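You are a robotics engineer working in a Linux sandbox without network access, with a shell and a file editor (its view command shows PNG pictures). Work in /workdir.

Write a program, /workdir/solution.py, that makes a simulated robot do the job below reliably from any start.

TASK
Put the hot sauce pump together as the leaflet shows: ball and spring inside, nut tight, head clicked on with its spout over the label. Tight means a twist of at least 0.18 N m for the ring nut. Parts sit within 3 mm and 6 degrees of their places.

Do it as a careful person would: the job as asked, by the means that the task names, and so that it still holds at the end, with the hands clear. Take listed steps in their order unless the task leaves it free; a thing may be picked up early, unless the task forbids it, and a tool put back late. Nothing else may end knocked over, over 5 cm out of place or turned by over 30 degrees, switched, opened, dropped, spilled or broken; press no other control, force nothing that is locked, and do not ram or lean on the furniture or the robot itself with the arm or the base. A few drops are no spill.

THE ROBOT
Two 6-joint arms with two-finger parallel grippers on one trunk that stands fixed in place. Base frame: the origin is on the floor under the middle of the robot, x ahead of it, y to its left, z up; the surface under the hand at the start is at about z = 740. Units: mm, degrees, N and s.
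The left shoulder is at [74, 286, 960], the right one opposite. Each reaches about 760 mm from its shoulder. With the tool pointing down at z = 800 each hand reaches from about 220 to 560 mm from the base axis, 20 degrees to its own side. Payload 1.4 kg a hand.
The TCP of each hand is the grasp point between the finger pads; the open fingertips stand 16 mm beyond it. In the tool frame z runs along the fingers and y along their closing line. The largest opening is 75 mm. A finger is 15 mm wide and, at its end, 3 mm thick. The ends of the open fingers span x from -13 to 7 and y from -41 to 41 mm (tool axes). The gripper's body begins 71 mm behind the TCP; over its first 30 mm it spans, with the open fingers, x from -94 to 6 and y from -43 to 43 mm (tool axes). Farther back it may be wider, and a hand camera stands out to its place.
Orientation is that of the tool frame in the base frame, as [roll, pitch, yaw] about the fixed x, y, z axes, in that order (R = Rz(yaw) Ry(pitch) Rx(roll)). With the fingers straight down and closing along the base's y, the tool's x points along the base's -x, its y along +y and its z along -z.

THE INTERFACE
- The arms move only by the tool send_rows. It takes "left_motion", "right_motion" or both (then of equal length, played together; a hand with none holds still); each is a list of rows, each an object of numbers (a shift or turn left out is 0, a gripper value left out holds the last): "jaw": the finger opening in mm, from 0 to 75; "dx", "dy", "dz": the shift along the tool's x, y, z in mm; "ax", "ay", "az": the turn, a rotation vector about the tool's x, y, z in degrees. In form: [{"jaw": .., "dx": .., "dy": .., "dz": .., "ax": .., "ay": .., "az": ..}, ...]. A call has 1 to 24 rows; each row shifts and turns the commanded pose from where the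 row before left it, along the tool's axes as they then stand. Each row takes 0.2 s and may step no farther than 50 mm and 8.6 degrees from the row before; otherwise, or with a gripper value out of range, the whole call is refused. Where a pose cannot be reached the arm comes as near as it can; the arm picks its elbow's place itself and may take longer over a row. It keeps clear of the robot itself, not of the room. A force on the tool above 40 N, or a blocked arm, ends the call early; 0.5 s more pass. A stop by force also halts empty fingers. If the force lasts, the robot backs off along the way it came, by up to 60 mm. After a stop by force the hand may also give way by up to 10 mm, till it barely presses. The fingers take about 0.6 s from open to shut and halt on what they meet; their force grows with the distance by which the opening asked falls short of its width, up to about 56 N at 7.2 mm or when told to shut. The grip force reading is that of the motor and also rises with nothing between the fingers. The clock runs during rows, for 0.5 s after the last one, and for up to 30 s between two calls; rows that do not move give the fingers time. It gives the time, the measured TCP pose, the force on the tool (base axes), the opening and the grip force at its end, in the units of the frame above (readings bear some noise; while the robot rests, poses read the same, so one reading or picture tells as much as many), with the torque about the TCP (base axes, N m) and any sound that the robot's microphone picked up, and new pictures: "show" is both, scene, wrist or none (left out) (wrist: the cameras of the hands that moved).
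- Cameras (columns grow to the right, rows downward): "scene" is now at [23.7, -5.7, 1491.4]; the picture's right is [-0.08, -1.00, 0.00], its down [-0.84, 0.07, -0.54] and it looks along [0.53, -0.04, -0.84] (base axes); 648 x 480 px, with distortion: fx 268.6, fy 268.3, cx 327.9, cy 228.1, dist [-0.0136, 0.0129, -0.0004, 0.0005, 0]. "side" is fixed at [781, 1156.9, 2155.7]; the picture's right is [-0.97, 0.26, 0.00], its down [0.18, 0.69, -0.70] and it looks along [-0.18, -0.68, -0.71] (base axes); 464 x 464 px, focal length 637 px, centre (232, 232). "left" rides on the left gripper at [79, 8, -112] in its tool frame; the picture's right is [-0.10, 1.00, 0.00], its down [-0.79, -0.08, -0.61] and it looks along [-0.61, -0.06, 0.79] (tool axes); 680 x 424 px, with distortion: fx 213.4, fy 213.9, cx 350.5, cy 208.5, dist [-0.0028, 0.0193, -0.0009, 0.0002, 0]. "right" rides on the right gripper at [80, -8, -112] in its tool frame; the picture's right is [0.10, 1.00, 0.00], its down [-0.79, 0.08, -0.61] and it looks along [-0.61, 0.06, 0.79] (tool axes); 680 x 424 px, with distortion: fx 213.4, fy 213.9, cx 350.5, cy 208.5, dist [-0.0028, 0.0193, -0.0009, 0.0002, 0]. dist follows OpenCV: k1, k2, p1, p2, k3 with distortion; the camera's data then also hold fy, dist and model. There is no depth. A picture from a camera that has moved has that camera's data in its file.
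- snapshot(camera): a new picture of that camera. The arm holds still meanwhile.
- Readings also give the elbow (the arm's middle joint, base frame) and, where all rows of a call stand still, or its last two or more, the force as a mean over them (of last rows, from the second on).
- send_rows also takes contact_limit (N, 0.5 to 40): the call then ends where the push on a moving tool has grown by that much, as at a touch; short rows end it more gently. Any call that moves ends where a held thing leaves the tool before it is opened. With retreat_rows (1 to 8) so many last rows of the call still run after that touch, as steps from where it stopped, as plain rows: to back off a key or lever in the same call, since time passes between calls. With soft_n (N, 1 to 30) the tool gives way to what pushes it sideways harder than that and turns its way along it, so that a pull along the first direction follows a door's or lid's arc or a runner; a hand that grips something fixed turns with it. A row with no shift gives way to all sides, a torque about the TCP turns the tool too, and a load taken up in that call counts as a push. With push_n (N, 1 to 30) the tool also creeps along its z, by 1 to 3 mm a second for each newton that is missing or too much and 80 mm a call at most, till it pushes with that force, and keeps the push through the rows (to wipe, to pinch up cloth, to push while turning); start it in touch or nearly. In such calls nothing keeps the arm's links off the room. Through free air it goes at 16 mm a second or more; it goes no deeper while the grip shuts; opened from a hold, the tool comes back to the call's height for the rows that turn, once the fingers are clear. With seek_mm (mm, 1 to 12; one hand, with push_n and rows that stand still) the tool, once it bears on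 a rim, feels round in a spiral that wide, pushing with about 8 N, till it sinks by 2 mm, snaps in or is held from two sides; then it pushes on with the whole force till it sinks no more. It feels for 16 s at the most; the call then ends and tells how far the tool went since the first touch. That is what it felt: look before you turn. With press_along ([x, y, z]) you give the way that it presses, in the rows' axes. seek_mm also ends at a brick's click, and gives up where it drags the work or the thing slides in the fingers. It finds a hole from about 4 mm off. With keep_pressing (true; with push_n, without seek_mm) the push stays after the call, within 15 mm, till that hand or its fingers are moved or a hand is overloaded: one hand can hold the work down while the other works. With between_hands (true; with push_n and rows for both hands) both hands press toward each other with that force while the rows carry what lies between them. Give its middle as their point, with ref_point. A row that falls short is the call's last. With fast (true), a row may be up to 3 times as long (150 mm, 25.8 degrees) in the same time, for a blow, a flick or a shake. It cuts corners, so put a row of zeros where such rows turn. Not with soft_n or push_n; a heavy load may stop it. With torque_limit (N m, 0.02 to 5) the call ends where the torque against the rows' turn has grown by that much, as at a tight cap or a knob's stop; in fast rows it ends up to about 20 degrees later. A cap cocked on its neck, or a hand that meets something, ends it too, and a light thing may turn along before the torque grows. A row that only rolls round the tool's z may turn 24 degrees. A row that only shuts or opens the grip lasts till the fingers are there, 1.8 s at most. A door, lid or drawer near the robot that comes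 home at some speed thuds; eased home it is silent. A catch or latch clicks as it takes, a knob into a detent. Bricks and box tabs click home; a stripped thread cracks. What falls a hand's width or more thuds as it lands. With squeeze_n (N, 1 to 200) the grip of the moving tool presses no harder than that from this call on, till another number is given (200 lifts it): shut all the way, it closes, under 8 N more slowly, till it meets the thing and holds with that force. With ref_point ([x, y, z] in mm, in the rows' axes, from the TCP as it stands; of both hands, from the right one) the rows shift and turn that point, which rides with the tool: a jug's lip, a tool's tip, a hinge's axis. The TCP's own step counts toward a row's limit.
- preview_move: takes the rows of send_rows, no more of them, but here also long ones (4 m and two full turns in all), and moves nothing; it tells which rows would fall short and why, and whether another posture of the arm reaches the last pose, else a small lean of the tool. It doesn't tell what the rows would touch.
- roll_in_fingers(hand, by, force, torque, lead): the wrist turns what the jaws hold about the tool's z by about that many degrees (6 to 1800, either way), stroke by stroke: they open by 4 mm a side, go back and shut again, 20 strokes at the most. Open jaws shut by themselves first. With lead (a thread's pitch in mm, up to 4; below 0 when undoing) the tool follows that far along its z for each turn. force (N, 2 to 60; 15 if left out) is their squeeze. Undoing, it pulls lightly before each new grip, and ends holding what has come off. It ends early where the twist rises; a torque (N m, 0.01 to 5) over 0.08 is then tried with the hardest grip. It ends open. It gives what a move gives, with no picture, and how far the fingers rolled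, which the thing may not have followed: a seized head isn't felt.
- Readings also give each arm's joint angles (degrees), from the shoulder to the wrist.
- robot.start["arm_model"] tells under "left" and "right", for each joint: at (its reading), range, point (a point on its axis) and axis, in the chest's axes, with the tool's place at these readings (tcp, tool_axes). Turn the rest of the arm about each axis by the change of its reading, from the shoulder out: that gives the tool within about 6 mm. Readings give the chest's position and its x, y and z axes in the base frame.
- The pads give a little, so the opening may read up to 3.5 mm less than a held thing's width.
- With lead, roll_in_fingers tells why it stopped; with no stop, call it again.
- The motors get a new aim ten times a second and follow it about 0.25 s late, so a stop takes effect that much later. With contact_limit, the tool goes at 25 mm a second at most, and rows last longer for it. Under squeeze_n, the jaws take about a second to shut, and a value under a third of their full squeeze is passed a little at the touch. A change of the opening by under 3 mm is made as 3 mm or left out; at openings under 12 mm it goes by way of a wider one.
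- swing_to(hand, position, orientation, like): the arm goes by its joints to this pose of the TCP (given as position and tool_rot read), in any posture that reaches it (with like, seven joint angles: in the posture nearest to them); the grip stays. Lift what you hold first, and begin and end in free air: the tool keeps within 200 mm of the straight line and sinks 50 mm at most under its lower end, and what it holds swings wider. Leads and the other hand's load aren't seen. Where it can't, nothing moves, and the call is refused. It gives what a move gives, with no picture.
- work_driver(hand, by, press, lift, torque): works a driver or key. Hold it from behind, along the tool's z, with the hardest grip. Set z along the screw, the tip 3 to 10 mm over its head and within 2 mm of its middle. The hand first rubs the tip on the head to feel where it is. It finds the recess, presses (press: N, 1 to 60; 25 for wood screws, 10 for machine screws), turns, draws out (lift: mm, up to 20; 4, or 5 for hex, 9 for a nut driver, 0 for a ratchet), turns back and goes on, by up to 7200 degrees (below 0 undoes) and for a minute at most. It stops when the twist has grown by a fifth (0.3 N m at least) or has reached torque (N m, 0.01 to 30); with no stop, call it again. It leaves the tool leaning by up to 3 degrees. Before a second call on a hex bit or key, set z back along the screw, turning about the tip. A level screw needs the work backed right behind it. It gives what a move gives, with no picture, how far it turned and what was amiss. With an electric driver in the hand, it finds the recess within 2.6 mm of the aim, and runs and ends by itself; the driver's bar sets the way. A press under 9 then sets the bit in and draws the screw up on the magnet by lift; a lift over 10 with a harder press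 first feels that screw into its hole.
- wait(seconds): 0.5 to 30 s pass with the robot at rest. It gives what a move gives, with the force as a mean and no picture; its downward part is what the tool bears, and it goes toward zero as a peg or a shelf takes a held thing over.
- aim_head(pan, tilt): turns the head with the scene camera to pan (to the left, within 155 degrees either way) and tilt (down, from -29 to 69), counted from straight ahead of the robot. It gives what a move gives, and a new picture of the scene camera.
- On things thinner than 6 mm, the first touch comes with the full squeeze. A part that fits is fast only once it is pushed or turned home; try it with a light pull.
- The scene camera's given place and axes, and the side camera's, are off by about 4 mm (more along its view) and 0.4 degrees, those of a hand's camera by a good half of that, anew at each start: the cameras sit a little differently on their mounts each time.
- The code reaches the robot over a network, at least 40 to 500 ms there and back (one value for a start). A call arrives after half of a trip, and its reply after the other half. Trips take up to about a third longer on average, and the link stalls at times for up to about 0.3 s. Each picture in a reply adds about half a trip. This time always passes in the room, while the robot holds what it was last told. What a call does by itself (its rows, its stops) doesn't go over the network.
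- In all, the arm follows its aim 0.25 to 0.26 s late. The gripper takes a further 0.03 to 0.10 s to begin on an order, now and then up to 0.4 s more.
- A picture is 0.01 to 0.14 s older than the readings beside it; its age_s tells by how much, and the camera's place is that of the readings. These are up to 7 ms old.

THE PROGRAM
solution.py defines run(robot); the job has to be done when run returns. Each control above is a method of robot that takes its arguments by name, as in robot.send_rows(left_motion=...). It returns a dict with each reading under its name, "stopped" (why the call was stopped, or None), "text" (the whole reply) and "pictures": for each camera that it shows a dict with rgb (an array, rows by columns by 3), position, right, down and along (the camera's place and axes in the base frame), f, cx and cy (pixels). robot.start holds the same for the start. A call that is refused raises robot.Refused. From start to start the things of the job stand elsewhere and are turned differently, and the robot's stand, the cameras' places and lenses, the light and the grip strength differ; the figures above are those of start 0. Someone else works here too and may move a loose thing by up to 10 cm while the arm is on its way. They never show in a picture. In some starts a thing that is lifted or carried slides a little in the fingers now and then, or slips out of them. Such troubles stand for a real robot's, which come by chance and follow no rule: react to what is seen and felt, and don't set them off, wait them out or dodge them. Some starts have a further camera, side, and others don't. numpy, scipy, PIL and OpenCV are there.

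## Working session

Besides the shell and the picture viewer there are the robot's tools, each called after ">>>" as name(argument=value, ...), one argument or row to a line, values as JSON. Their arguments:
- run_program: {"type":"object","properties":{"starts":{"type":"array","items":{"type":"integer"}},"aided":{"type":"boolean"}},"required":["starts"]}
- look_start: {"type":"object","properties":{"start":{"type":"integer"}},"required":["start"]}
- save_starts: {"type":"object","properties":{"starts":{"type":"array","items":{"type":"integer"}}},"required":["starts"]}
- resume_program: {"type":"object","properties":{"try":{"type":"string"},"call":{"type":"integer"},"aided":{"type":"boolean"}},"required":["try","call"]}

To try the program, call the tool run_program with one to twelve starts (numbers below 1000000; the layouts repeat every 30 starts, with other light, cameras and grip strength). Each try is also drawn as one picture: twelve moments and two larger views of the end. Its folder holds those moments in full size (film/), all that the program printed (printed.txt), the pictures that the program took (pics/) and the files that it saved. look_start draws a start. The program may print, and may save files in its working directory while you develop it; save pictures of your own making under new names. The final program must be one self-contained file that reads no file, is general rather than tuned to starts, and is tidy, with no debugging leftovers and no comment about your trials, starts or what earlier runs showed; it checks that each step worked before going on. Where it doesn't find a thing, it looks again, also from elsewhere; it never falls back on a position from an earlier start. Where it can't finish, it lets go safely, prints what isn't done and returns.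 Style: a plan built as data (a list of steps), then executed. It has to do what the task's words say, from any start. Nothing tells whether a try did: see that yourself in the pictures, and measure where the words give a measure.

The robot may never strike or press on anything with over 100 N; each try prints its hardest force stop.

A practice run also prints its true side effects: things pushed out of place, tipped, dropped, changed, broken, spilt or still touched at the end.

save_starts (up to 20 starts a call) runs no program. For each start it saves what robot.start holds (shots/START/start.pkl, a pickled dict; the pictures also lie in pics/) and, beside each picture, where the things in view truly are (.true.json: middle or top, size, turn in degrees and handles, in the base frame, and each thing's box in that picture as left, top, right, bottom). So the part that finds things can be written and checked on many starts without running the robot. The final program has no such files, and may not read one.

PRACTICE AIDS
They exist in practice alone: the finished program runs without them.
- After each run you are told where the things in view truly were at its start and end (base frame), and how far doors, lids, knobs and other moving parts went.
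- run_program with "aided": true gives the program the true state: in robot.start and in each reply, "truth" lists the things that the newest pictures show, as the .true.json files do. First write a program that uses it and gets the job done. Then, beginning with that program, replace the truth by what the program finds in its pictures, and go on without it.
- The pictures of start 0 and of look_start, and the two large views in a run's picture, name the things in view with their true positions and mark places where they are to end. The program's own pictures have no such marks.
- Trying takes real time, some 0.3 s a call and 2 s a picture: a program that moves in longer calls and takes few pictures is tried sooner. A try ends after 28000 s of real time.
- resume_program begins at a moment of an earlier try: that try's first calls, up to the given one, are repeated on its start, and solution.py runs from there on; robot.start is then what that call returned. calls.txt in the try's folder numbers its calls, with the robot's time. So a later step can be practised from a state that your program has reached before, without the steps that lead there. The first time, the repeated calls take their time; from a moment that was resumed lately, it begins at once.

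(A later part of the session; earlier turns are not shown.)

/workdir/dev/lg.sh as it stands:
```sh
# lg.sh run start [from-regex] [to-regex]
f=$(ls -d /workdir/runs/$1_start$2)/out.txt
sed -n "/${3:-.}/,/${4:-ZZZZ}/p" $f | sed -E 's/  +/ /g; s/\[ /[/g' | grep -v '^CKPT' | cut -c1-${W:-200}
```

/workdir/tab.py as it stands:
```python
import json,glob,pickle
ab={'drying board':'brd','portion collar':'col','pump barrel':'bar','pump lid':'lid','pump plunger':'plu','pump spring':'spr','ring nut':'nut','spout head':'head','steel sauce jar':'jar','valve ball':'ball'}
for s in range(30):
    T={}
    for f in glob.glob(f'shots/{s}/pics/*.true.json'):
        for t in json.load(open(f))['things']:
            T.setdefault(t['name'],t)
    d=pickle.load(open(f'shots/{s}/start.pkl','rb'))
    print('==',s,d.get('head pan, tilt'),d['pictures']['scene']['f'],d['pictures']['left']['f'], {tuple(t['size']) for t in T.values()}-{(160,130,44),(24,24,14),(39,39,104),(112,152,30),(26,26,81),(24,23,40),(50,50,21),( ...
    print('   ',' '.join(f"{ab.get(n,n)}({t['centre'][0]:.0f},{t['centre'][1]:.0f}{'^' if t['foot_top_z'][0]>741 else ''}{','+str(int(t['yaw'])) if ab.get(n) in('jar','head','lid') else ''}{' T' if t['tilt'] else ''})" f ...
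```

View /workdir/start0/pics/000_scene.png

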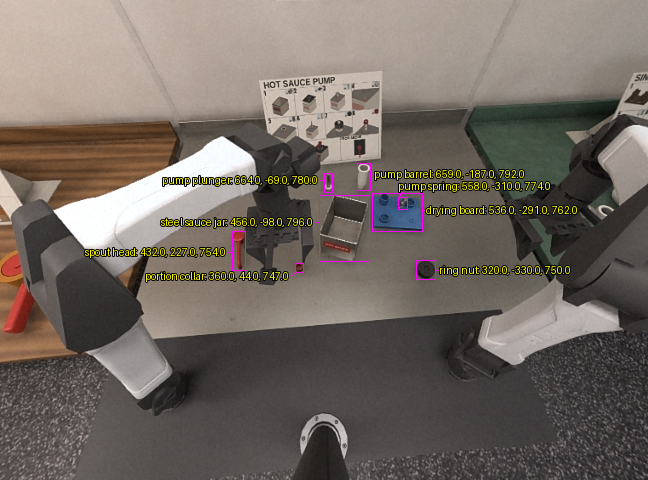

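```bash
cd /workdir && bash dev/lg.sh 020 0 'set the ring' | grep -v '^ pic' | cut -c1-190 | head -80; bash dev/lg.sh 024 0 | cut -c1-260 | grep -v '^ *\(left\|right\)_' | head -60; ls runs/020_start0 | grep -v '^[ow][0-9]'; cat runs/020_start0/printed.txt | tail -20
```

```text
===== set the ring nut on the neck
 [286 920s] fit nut right 14.981746590899116 10.0
 [292 941s] pick miss [-0.97 -1.25 -0.11]
 [294 944s] grip 48.6 43.2
 after pick nut [320, -331] z[774, 795] yaw137.0 tilt0
 [300 966s] align [-0.76 -1.21 -1.9 -0.27 0.29 -0.12]
 [301 970s] align [-0.71 -1.01 -1.67 -0.1 0.08 -0.03]
 [302 975s] align [-0.45 -0.89 0.03 -0.02 0.22 -0.1 ]
 [303 979s] align [0.87 -0.6 0.23 0.06 -0.1 -0.19]
 [304 984s] align [0.62 -1.35 -0.56 0.05 -0.26 -0.02]
 [305 988s] align [0.54 -0.25 -1.24 0.06 0.01 -0.15]
 [306 993s] lowered [0.16 -0.9 0.52 0.01 -0.02 -0.16]
 [307 998s] lowered [0.04 -0.6 1.11 0.06 -0.05 0.23]
 [308 1004s] lowered [0.86 -0.9 1.95 0.25 -0.34 -0.02]
 [309 1008s] lowered [0. 0.03 2.62 0.15 -0.09 0.35]
 shifted plunger 0.46->0.54 [-2.45 -3.3 1.87 3.83 -1.49 -1.67]
 [312 1016s] seated False [0. 0. 0. 0.01 -0. -0. ]
 TRUTH nut [325, -63] z[870, 891] yaw-145.0 tilt0 | jar [324, -63] z[740, 853] yaw-113.0 tilt0 | plunger [325, -64] z[845, 926] yaw-98.0 tilt0 cpu 4
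===== tighten the ring nut
 shifted plunger 0.27->0.53 [1.58 -1.42 2.82 3.18 -1.08 -0.64]
 [320 1065s] rolled 300.0 22.500286633211886 [0.04 -0.07 22.5 ] [1.62 4.84 3.95 -0.61 -0.42 63.67]
 [326 1114s] rolled 300.0 20.000698555998042 [0.05 -0.09 20. ] [1.34 4.26 2.94 -0.52 -0.52 67.22]
 [332 1164s] rolled 300.0 17.50122378608455 [0.06 -0.11 17.5 ] [0.88 4.72 4.19 -0.41 -0.64 67.12]
 STOPPED roll_in_fingers the twist at the wrist rose to the torque asked for
 shifted plunger 0.16->0.52 [0.77 1.52 2.67 7.44 2.97 2.99]
 [339 1217s] rolled 213.0 16.0 [-0.14 -0.26 16.64] [-6.9 0.42 -7.06 -0.36 -0.09 -51.71]
 shifted plunger 0.19->0.50 [8.25 1.22 -0.25 0.81 -0.06 -0.63]
 STOPPED roll_in_fingers the twist at the wrist rose to the torque asked for
 [345 1247s] rolled 4.0 16.615590211259903 [0.07 -0.11 16.62] [-0.84 0.09 -0.64 -0.25 0.17 -7.14]
 shifted lid 0.00->0.73 [0.07 0.17 -0.26 -0.36 -1.41 1.89]
 [347 1257s] nut [0.07 -0.11 16.62]
 TRUTH jar [324, -63] z[740, 853] yaw-115.0 tilt0 | nut [324, -63] z[861, 882] yaw-158.0 tilt0 cpu 5
===== put the portion collar over the rod
 [347 1257s] fit collar right 21.435916499761753 10.0
 [353 1279s] pick miss [0.81 0.07 1.9 ]
 [354 1283s] pick miss [1.36 0.76 1.82]
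 [356 1288s] grip 22.8 26.1
 after pick collar [360, 40] z[767, 781] yaw-41.0 tilt1
 shifted plunger 0.24->0.53 [-1.94 -3.66 4.38 5.02 -0.52 -0.08]
 [362 1311s] align [0.58 4.5 -1.98 -0.15 -1.02 0.18]
 [363 1315s] align [-1.62 -1.27 -2.2 -0.32 0.26 -0.01]
 [364 1320s] align [-1.33 0.15 -1.66 -0.12 0.16 -0.02]
 [365 1324s] align [-1.05 -0. -0.33 -0.05 0.14 0.06]
 [366 1329s] align [-0.71 -0.14 -0.36 -0.01 -0.01 -0.15]
 [367 1334s] lowered [-0.24 -0.26 -0.13 -0.2 0.1 0.3 ]
 [368 1338s] lowered [-0.49 -0.06 -0.01 0.04 0.23 0.08]
 [369 1343s] lowered [-0.08 -0.58 -1.19 -0.23 0.07 -0.18]
 [372 1350s] seated True [0.12 1.27 3.01 0.13 1.48 0.01]
 TRUTH collar [323, -62] z[882, 896] yaw-5.0 tilt0 | jar [324, -63] z[740, 853] yaw-115.0 tilt0 | plunger [323, -62] z[845, 926] yaw-98.0 tilt0 cpu 5
===== click the head on, spout over the label
 [372 1350s] fit head left 15.441030104708977 20.0
 after pick head [397, 285] z[740, 769] yaw-86.0 tilt0
click the head on, spout over the label: the head is not where it was
 find head [[435. 283.] 0.82 0.75]
 [391 1404s] fit head left 15.872780172551018 20.0
 [397 1423s] pick miss [-1.88 -0.78 0.31]
 [398 1427s] pick miss [-0.97 -0.64 0.35]
 [400 1430s] grip 36.4 55.6
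 after pick head [395, 286] z[772, 803] yaw-85.0 tilt1
 [406 1453s] align [-2.29 0.56 -5.02 1.16 0.68 -0.17]
 [407 1457s] align [-1.68 0.72 -4.18 0.77 0.49 -0.07]
 [408 1462s] align [-1.23 -0.5 0.53 -0.12 -0.13 -0.14]
 [409 1466s] align [-1.28 -0.16 -0.75 0.24 0.05 -0.24]
 [410 1471s] align [-1.36 0.06 -1.53 0.13 -0.01 -0.06]
 [411 1476s] align [-0.48 -0.8 1.59 -0.11 0.01 -0.05]
 [412 1480s] align [-1.25 0.96 -1.86 0.27 0.27 0.07]
 [413 1485s] align [-0.23 -0. 1.47 -0.02 0.04 0. ]
 [414 1489s] lowered [-0.05 1.34 3.27 -0.07 -0.14 -0.06]
head [282, -44] z[925, 956] yaw-111.0 tilt1 | plunger [323, -62] z[845, 926] yaw-98.0 tilt0
 [415 1492s] F 2 [-0.3, 0.0, 1.5] [-0.01 2.36 78.07 0.01 -0.04 0.05] head [282, -45] z[925, 955] yaw-111.0 tilt1 | plunger [324, -63] z[845, 926] yaw-98.0 tilt0
 [416 1495s] F 4 [0.8, -1.4, 4.2] [0.94 0.9 77.5 -0.15 -0.02 0.24] head [283, -46] z[925, 955] yaw-110.0 tilt1 | plunger [324, -64] z[845, 926] yaw-98.0 tilt1
 [417 1498s] F 7 [0.4, -1.0, 6.4] [0.39 1.23 77.58 -0.39 -0.02 0.12] head [282, -46] z[924, 955] yaw-110.0 tilt1 | plunger [324, -64] z[845, 926] yaw-98.0 tilt1
 [418 1501s] F 10 [0.6, 0.2, 9.7] [0.26 0.72 77.45 -0.4 0.09 0.12] head [282, -46] z[925, 955] yaw-111.0 tilt1 | plunger [324, -64] z[845, 926] yaw-98.0 tilt1
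 [419 1504s] F 14 [-1.0, 2.6, 11.8] [0.13 0.7 77.49 -0.37 0.13 0.13] head [282, -46] z[925, 955] yaw-110.0 tilt1 | plunger [324, -64] z[845, 926] yaw-98.0 tilt1
 [420 1507s] F 18 [-0.2, 1.3, 16.2] [0.1 0.7 77.49 -0.46 0.12 0.29] head [282, -46] z[925, 955] yaw-110.0 tilt1 | plunger [324, -64] z[845, 926] yaw-98.0 tilt1
 [421 1510s] F 22 [-1.0, 0.1, 20.6] [0.3 0.24 77.51 -0.46 0.18 0.11] head [282, -47] z[925, 955] yaw-110.0 tilt1 | plunger [324, -64] z[845, 926] yaw-97.0 tilt1
 shifted lid 0.00->0.73 [0.52 -7.67 -2.24 1.12 -0.12 0.24]
 [422 1513s] F 26 [0.2, 1.4, 23.9] [0.34 0.15 77.88 0.65 0.93 0.06] head [282, -47] z[925, 955] yaw-110.0 tilt1 | plunger [324, -64] z[845, 926] yaw-97.0 tilt1
 [423 1516s] F 30 [-1.2, 1.3, 26.2] [2.4 -1.34 75.86 -0.27 0.6 0.33] head [281, -47] z[923, 955] yaw-110.0 tilt1 | plunger [324, -64] z[845, 926] yaw-97.0 tilt1
 [424 1519s] F 34 [-1.1, 0.9, 31.4] [2.7 -1.98 75.92 -0.82 0.39 0.31] head [281, -47] z[921, 956] yaw-110.0 tilt2 | plunger [324, -64] z[845, 926] yaw-97.0 tilt2
 pic 1 l lid 0.94 nut 0.33 head 0.59 collar 0.62
head [282, -44] z[925, 956] yaw-111.0 tilt1 | plunger [323, -62] z[845, 926] yaw-98.0 tilt0 | lid [323, -63] z[845, 875] yaw-115.0 tilt0
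clock: 1509.0
left joints allow a turn about the tool's z of: [140.0, -90.0]
the left tool went since the first touch: [0.5, -1.1, -4.5]
chest position: [-0.3, 0.1, 960.0]
chest axes: [[1.0, 0.0, 0.0002], [0.0, 1.0, -0.0001], [-0.0002, 0.0001, 1.0]]
head pan, tilt: [-4.7, 57.6]
{'stopped': None, 'clock': 1509.0, 'left_position': [321.9, -67.1, 944.1], 'left_tool_rot': [-179.5, 23.4, 146.8], 'left_wrist_force': [-4.0, 7.1, 10.0], 'left_mean force': [-1.74, 1.99, 9.38], 'left_
 shifted collar 0.00->0.55 [-1.06 0.94 0.74 10.13 -2.02 -3.06]
 pic 2 l lid 0.80 nut 0.31 head 0.59 collar 0.55
head [286, -50] z[913, 947] yaw-111.0 tilt2 | plunger [325, -64] z[844, 927] yaw-98.0 tilt2 | lid [324, -63] z[845, 875] yaw-115.0 tilt0 [-1.87 -6.75 68.83]
anchored head [286, -50] z[914, 947] yaw-111.0 tilt2 | plunger [325, -64] z[845, 927] yaw-98.0 tilt2 | lid [324, -63] z[845, 875] yaw-115.0 tilt0
 pic 3 l lid 0.92 nut 0.29 head 0.57 collar 0.52
 [4 1513s] F 6 [-0.9, 1.2, 3.6] [-2.13 0.48 -0.85 0.36 0.26 -0.36] [-1.22 -4.58 69.23] head [286, -49] z[914, 947] yaw-111.0 tilt2 | plunger [325, -64] z[845, 927] yaw-98.0 tilt1
 pic 4 l lid 0.92 nut 0.29 head 0.58 collar 0.50
 [5 1516s] F 10 [-0.8, 0.3, 8.5] [-2.47 1.58 -0.28 0.32 0.4 -0.33] [-0.43 -3.66 68.94] head [285, -48] z[914, 947] yaw-111.0 tilt2 | plunger [325, -63] z[845, 926] yaw-98.0 tilt1
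 pic 5 l lid 0.87 nut 0.30 head 0.59 collar 0.52
 [6 1519s] F 14 [-0.1, -1.7, 14.8] [-2.9 1.54 -0.25 0.62 0.64 -0.28] [-0.56 -3.1 68.74] head [285, -48] z[914, 947] yaw-111.0 tilt2 | plunger [324, -63] z[845, 926] yaw-98.0 tilt0
 pic 6 l lid 0.80 nut 0.31 head 0.60 collar 0.53
 [7 1522s] F 18 [-1.7, 0.7, 16.4] [-2.81 1.54 -0.38 0.48 0.55 -0.44] [-0.57 -3.23 68.37] head [285, -48] z[913, 946] yaw-111.0 tilt2 | plunger [324, -63] z[845, 926] yaw-98.0 tilt0
 pic 7 l lid 0.79 nut 0.30 head 0.60 collar 0.51
 [8 1525s] F 22 [-1.1, 0.9, 19.5] [-2.88 1.64 -0.48 0.53 0.6 -0.36] [-0.48 -3.04 67.86] head [285, -48] z[913, 945] yaw-111.0 tilt2 | plunger [325, -63] z[845, 926] yaw-98.0 tilt0
 shifted lid 0.00->0.73 [1.5 -6.58 -1.91 1.34 0.04 0.31]
 pic 8 l lid 0.73 jar 0.00 nut 0.30 head 0.60 collar 0.48
 [9 1528s] F 26 [-0.7, -0.6, 24.2] [-4.22 4.13 -4.33 1.32 1.33 -0.22] [-0.38 -2.82 67.81] head [285, -48] z[913, 945] yaw-111.0 tilt1 | plunger [325, -63] z[845, 926] yaw-98.0 tilt0
 SOUND ['heard: snap']
 STOPPED send_rows stopped in row 3 (left hand): the force on the tool passed its limit at 40 N (the readings are from after the stop); the commanded pose is now the measured one
Traceback (most recent call last):
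 File "solution.py", line 2184, in run
 try: explore(robot)
 ~~~~~~~^^^^^^^
 File "solution.py", line 2196, in explore
 r=rig.ease(h,T,shake=.8,fade=6,force=-F*Z,show='wrist'); w.eyes.study(h)
 File "solution.py", line 991, in ease
 return self.play(hand, postures, extra + self.yielding(hand, postures[-1], force), shaken=True, **options)
 ~~~~~~~~~^^^^^^^^^^^^^^^^^^^^^^^^^^^^^^^^^^^^^^^^^^^^^^^^^^^^^^^^^^^^^^^^^^^^^^^^^^^^^^^^^^^^^^^^^^
 File "solution.py", line 947, in play
 raise Trouble(f"the {hand} arm stopped: {reply['stopped']}")
sol.Trouble: the left arm stopped: stopped in row 3 (left hand): the force on the tool passed its limit at 40 N (the readings are from after the stop); the commanded pose is now the measured one
calls.txt
ck_0.pkl
ck_1.pkl
ck_10.pkl
ck_11.pkl
ck_2.pkl
ck_3.pkl
ck_4.pkl
ck_5.pkl
ck_6.pkl
ck_7.pkl
ck_8.pkl
ck_9.pkl
ck_headon.pkl
ck_pressed.pkl
film
film.png
out.txt
pics
printed.txt
solution.py
```

```bash
cd /workdir && cat dev/base.py dev/pl.py dev/ov.py dev/zo.py; python dev/tab.py 2>&1 | cut -c1-220 | head -40
```

```text
import sys,glob,pickle,time,os
sys.path.insert(0,'/workdir/dev')
_ns=globals()
for _f in sorted(glob.glob('/workdir/src/*.py'))+['/workdir/dev/hook.py']: exec(compile(open(_f).read(),_f,'exec'),_ns)
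from plot import grid,plot
def rundir(r): return '/workdir/runs/%s_start%s'%tuple(r.split(':'))
def shot(r,n):
    h,rep,w=pickle.load(open('%s/w%03d.pkl'%(rundir(r),n),'rb')); v=View(rep['pictures'][h])
    v.cover([carry(inverse(w.nodes[camera_of(h)].pose),x) for x in gripper_hulls(rep[h+'_width'])]); return h,rep,w,v
def draw(v,fit,size=250,g=.7,text=None,dots=True):
    if fit.edges is None: return np.zeros((size,size,3),np.uint8)
    u=fit.edges.pixels; c=(u.min(0)+u.max(0))/2; h=(u.max(0)-u.min(0)).max()/2+8; k=size/2/h
    M=np.array([[-k,0,size/2+k*c[0]],[0,-k,size/2+k*c[1]]]); im=cv2.warpAffine((255*(v.colour[:,:,::-1]/255.)**g).astype(np.uint8),M,(size,size),flags=cv2.INTER_CUBIC)
    for p in u@M[:,:2].T+M[:,2] if dots else []: cv2.circle(im,tuple((p*8).astype(int)),7,(0,255,0),-1,cv2.LINE_AA,3)
    cv2.putText(im,text or '%.2f'%fit.score,(3,14),0,.5,(0,255,255)); return im
def survey_of(s):
    f=sorted(glob.glob('/workdir/runs/*_start%d/survey.pkl'%s))[0]; log,fr,tr=pickle.load(open(f,'rb')); return log,tr
exec(open('/workdir/dev/base.py').read())
import json,re
def layout(s):
    tr={}
    for f in glob.glob('/workdir/shots/%d/pics/*.true.json'%s):
        for t in json.load(open(f))['things']:
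            if t['name'] in NAME: tr[NAME[t['name']]]=t
    return tr
class FakeRobot:
    Refused=Exception
    def __init__(s,st): s.start=st
def tp(t,n):
    if not t['tilt'] or n in (BALL,LEAFLET): return tpose(t)
    k=KINDS[n]; return frame([*t['centre'][:2],740],turn(Z*t['yaw']))@frame((0,k.height/2,k.lying[0]),turn(k.lying[1]*X))
class Dry(Worker):
    def note(s,*a):
        if a[0] in ('relay','fit','jar path'): print('   ',*[np.round(x,0) if isinstance(x,(float,np.ndarray)) else x for x in a])
    def locate(s,n): pass
    def pick(s,n,m): pass
    def set_down(s,h,n,g): s.world.put(n,g,ON_TABLE)
    def drag_jar(s,end):
        m=s.planner.best_drag(end)
        if not m.hand: raise Trouble('no drag')
        print('    drag',m.hand,round(m.cost),m.grip[:2,3].round(),round(angle_between(m.grip[:3,2],-Z)),m.goal()[:2,3].round()); s.world.put(JAR,m.goal(),ON_TABLE)
    def fit(s,f):
        if f.part not in s.world.known(): return
        m=s.fetch(f); print('    fit',f.part,m.hand,round(m.cost),round(angle_between(m.grip[:3,2],-Z)),end=';')
        s.world.put(f.part,s.level(f.seat,m.goal()[:3,:3]),SEATED,f.seat[0])
for s in map(int,sys.argv[1:]):
    w=Dry(FakeRobot(pickle.load(open('/workdir/shots/%d/start.pkl'%s,'rb')))); t0=time.time()
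    for n,t in layout(s).items(): w.world.put(n,tp(t,n),ON_TABLE)
    print('== start',s,w.world.pose(JAR)[:2,3])
    try:
        w.fetch_jar()
        for st in PLAN:
            if st.fitting: w.fit(st.fitting)
    except Trouble as e: print('TROUBLE',e)
    print(' time %.0f'%(time.time()-t0))
import sys,cv2,numpy as np,glob
# ov.py run cols scale crop n...
run='/workdir/runs/%s_start%s'%tuple(sys.argv[1].split(':')); cols=int(sys.argv[2]); sc=float(sys.argv[3]); crop=sys.argv[4]; ims=[]
crop={'-':'0,0,1360,848','c':'330,230,1030,800','z':'480,300,880,700'}.get(crop,crop); x0,y0,x1,y1=map(int,crop.split(','))
for n in sys.argv[5:]:
    i=cv2.resize(cv2.imread('%s/o%03d.jpg'%(run,int(n)))[y0:y1,x0:x1],None,fx=sc,fy=sc,interpolation=cv2.INTER_AREA); cv2.putText(i,n,(3,16),0,.6,(0,255,255),2); ims.append(i)
while len(ims)%cols: ims.append(np.zeros_like(ims[0]))
cv2.imwrite('/workdir/v/a.png',np.vstack([np.hstack(ims[i:i+cols]) for i in range(0,len(ims),cols)]))
# zo.py run name height half n... : zoomed raw crops round a thing, with and without its model edges
exec(open('/workdir/dev/base.py').read())
run,name,height,half=sys.argv[1],sys.argv[2],float(sys.argv[3]),float(sys.argv[4]); ims=[]; size=int(os.environ.get('S',300))
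for n in map(int,sys.argv[5:]):
    h,rep,w,v=shot(run,n); C=inverse(w.pose(camera_of(h))); p=carry(C@w.pose(name),height*Z); c=v.pixels(p); hh=half*v.focal[0]/p[2]; k=size/2/hh
    M=np.array([[-k,0,size/2+k*c[0]],[0,-k,size/2+k*c[1]]]); im=cv2.warpAffine((255*(rep['pictures'][h]['rgb'][:,:,::-1]/255.)**.7).astype(np.uint8),M,(size,size),flags=cv2.INTER_CUBIC)
    cv2.putText(im,str(n),(3,14),0,.5,(0,255,255)); ims.append(im)
cols=int(os.environ.get('C',5))
while len(ims)%cols: ims.append(0*ims[0])
cv2.imwrite('/workdir/v/a.png',np.vstack([np.hstack(ims[i:i+cols]) for i in range(0,len(ims),cols)]))
python3.13: can't open file '/workdir/dev/tab.py': [Errno 2] No such file or directory
```

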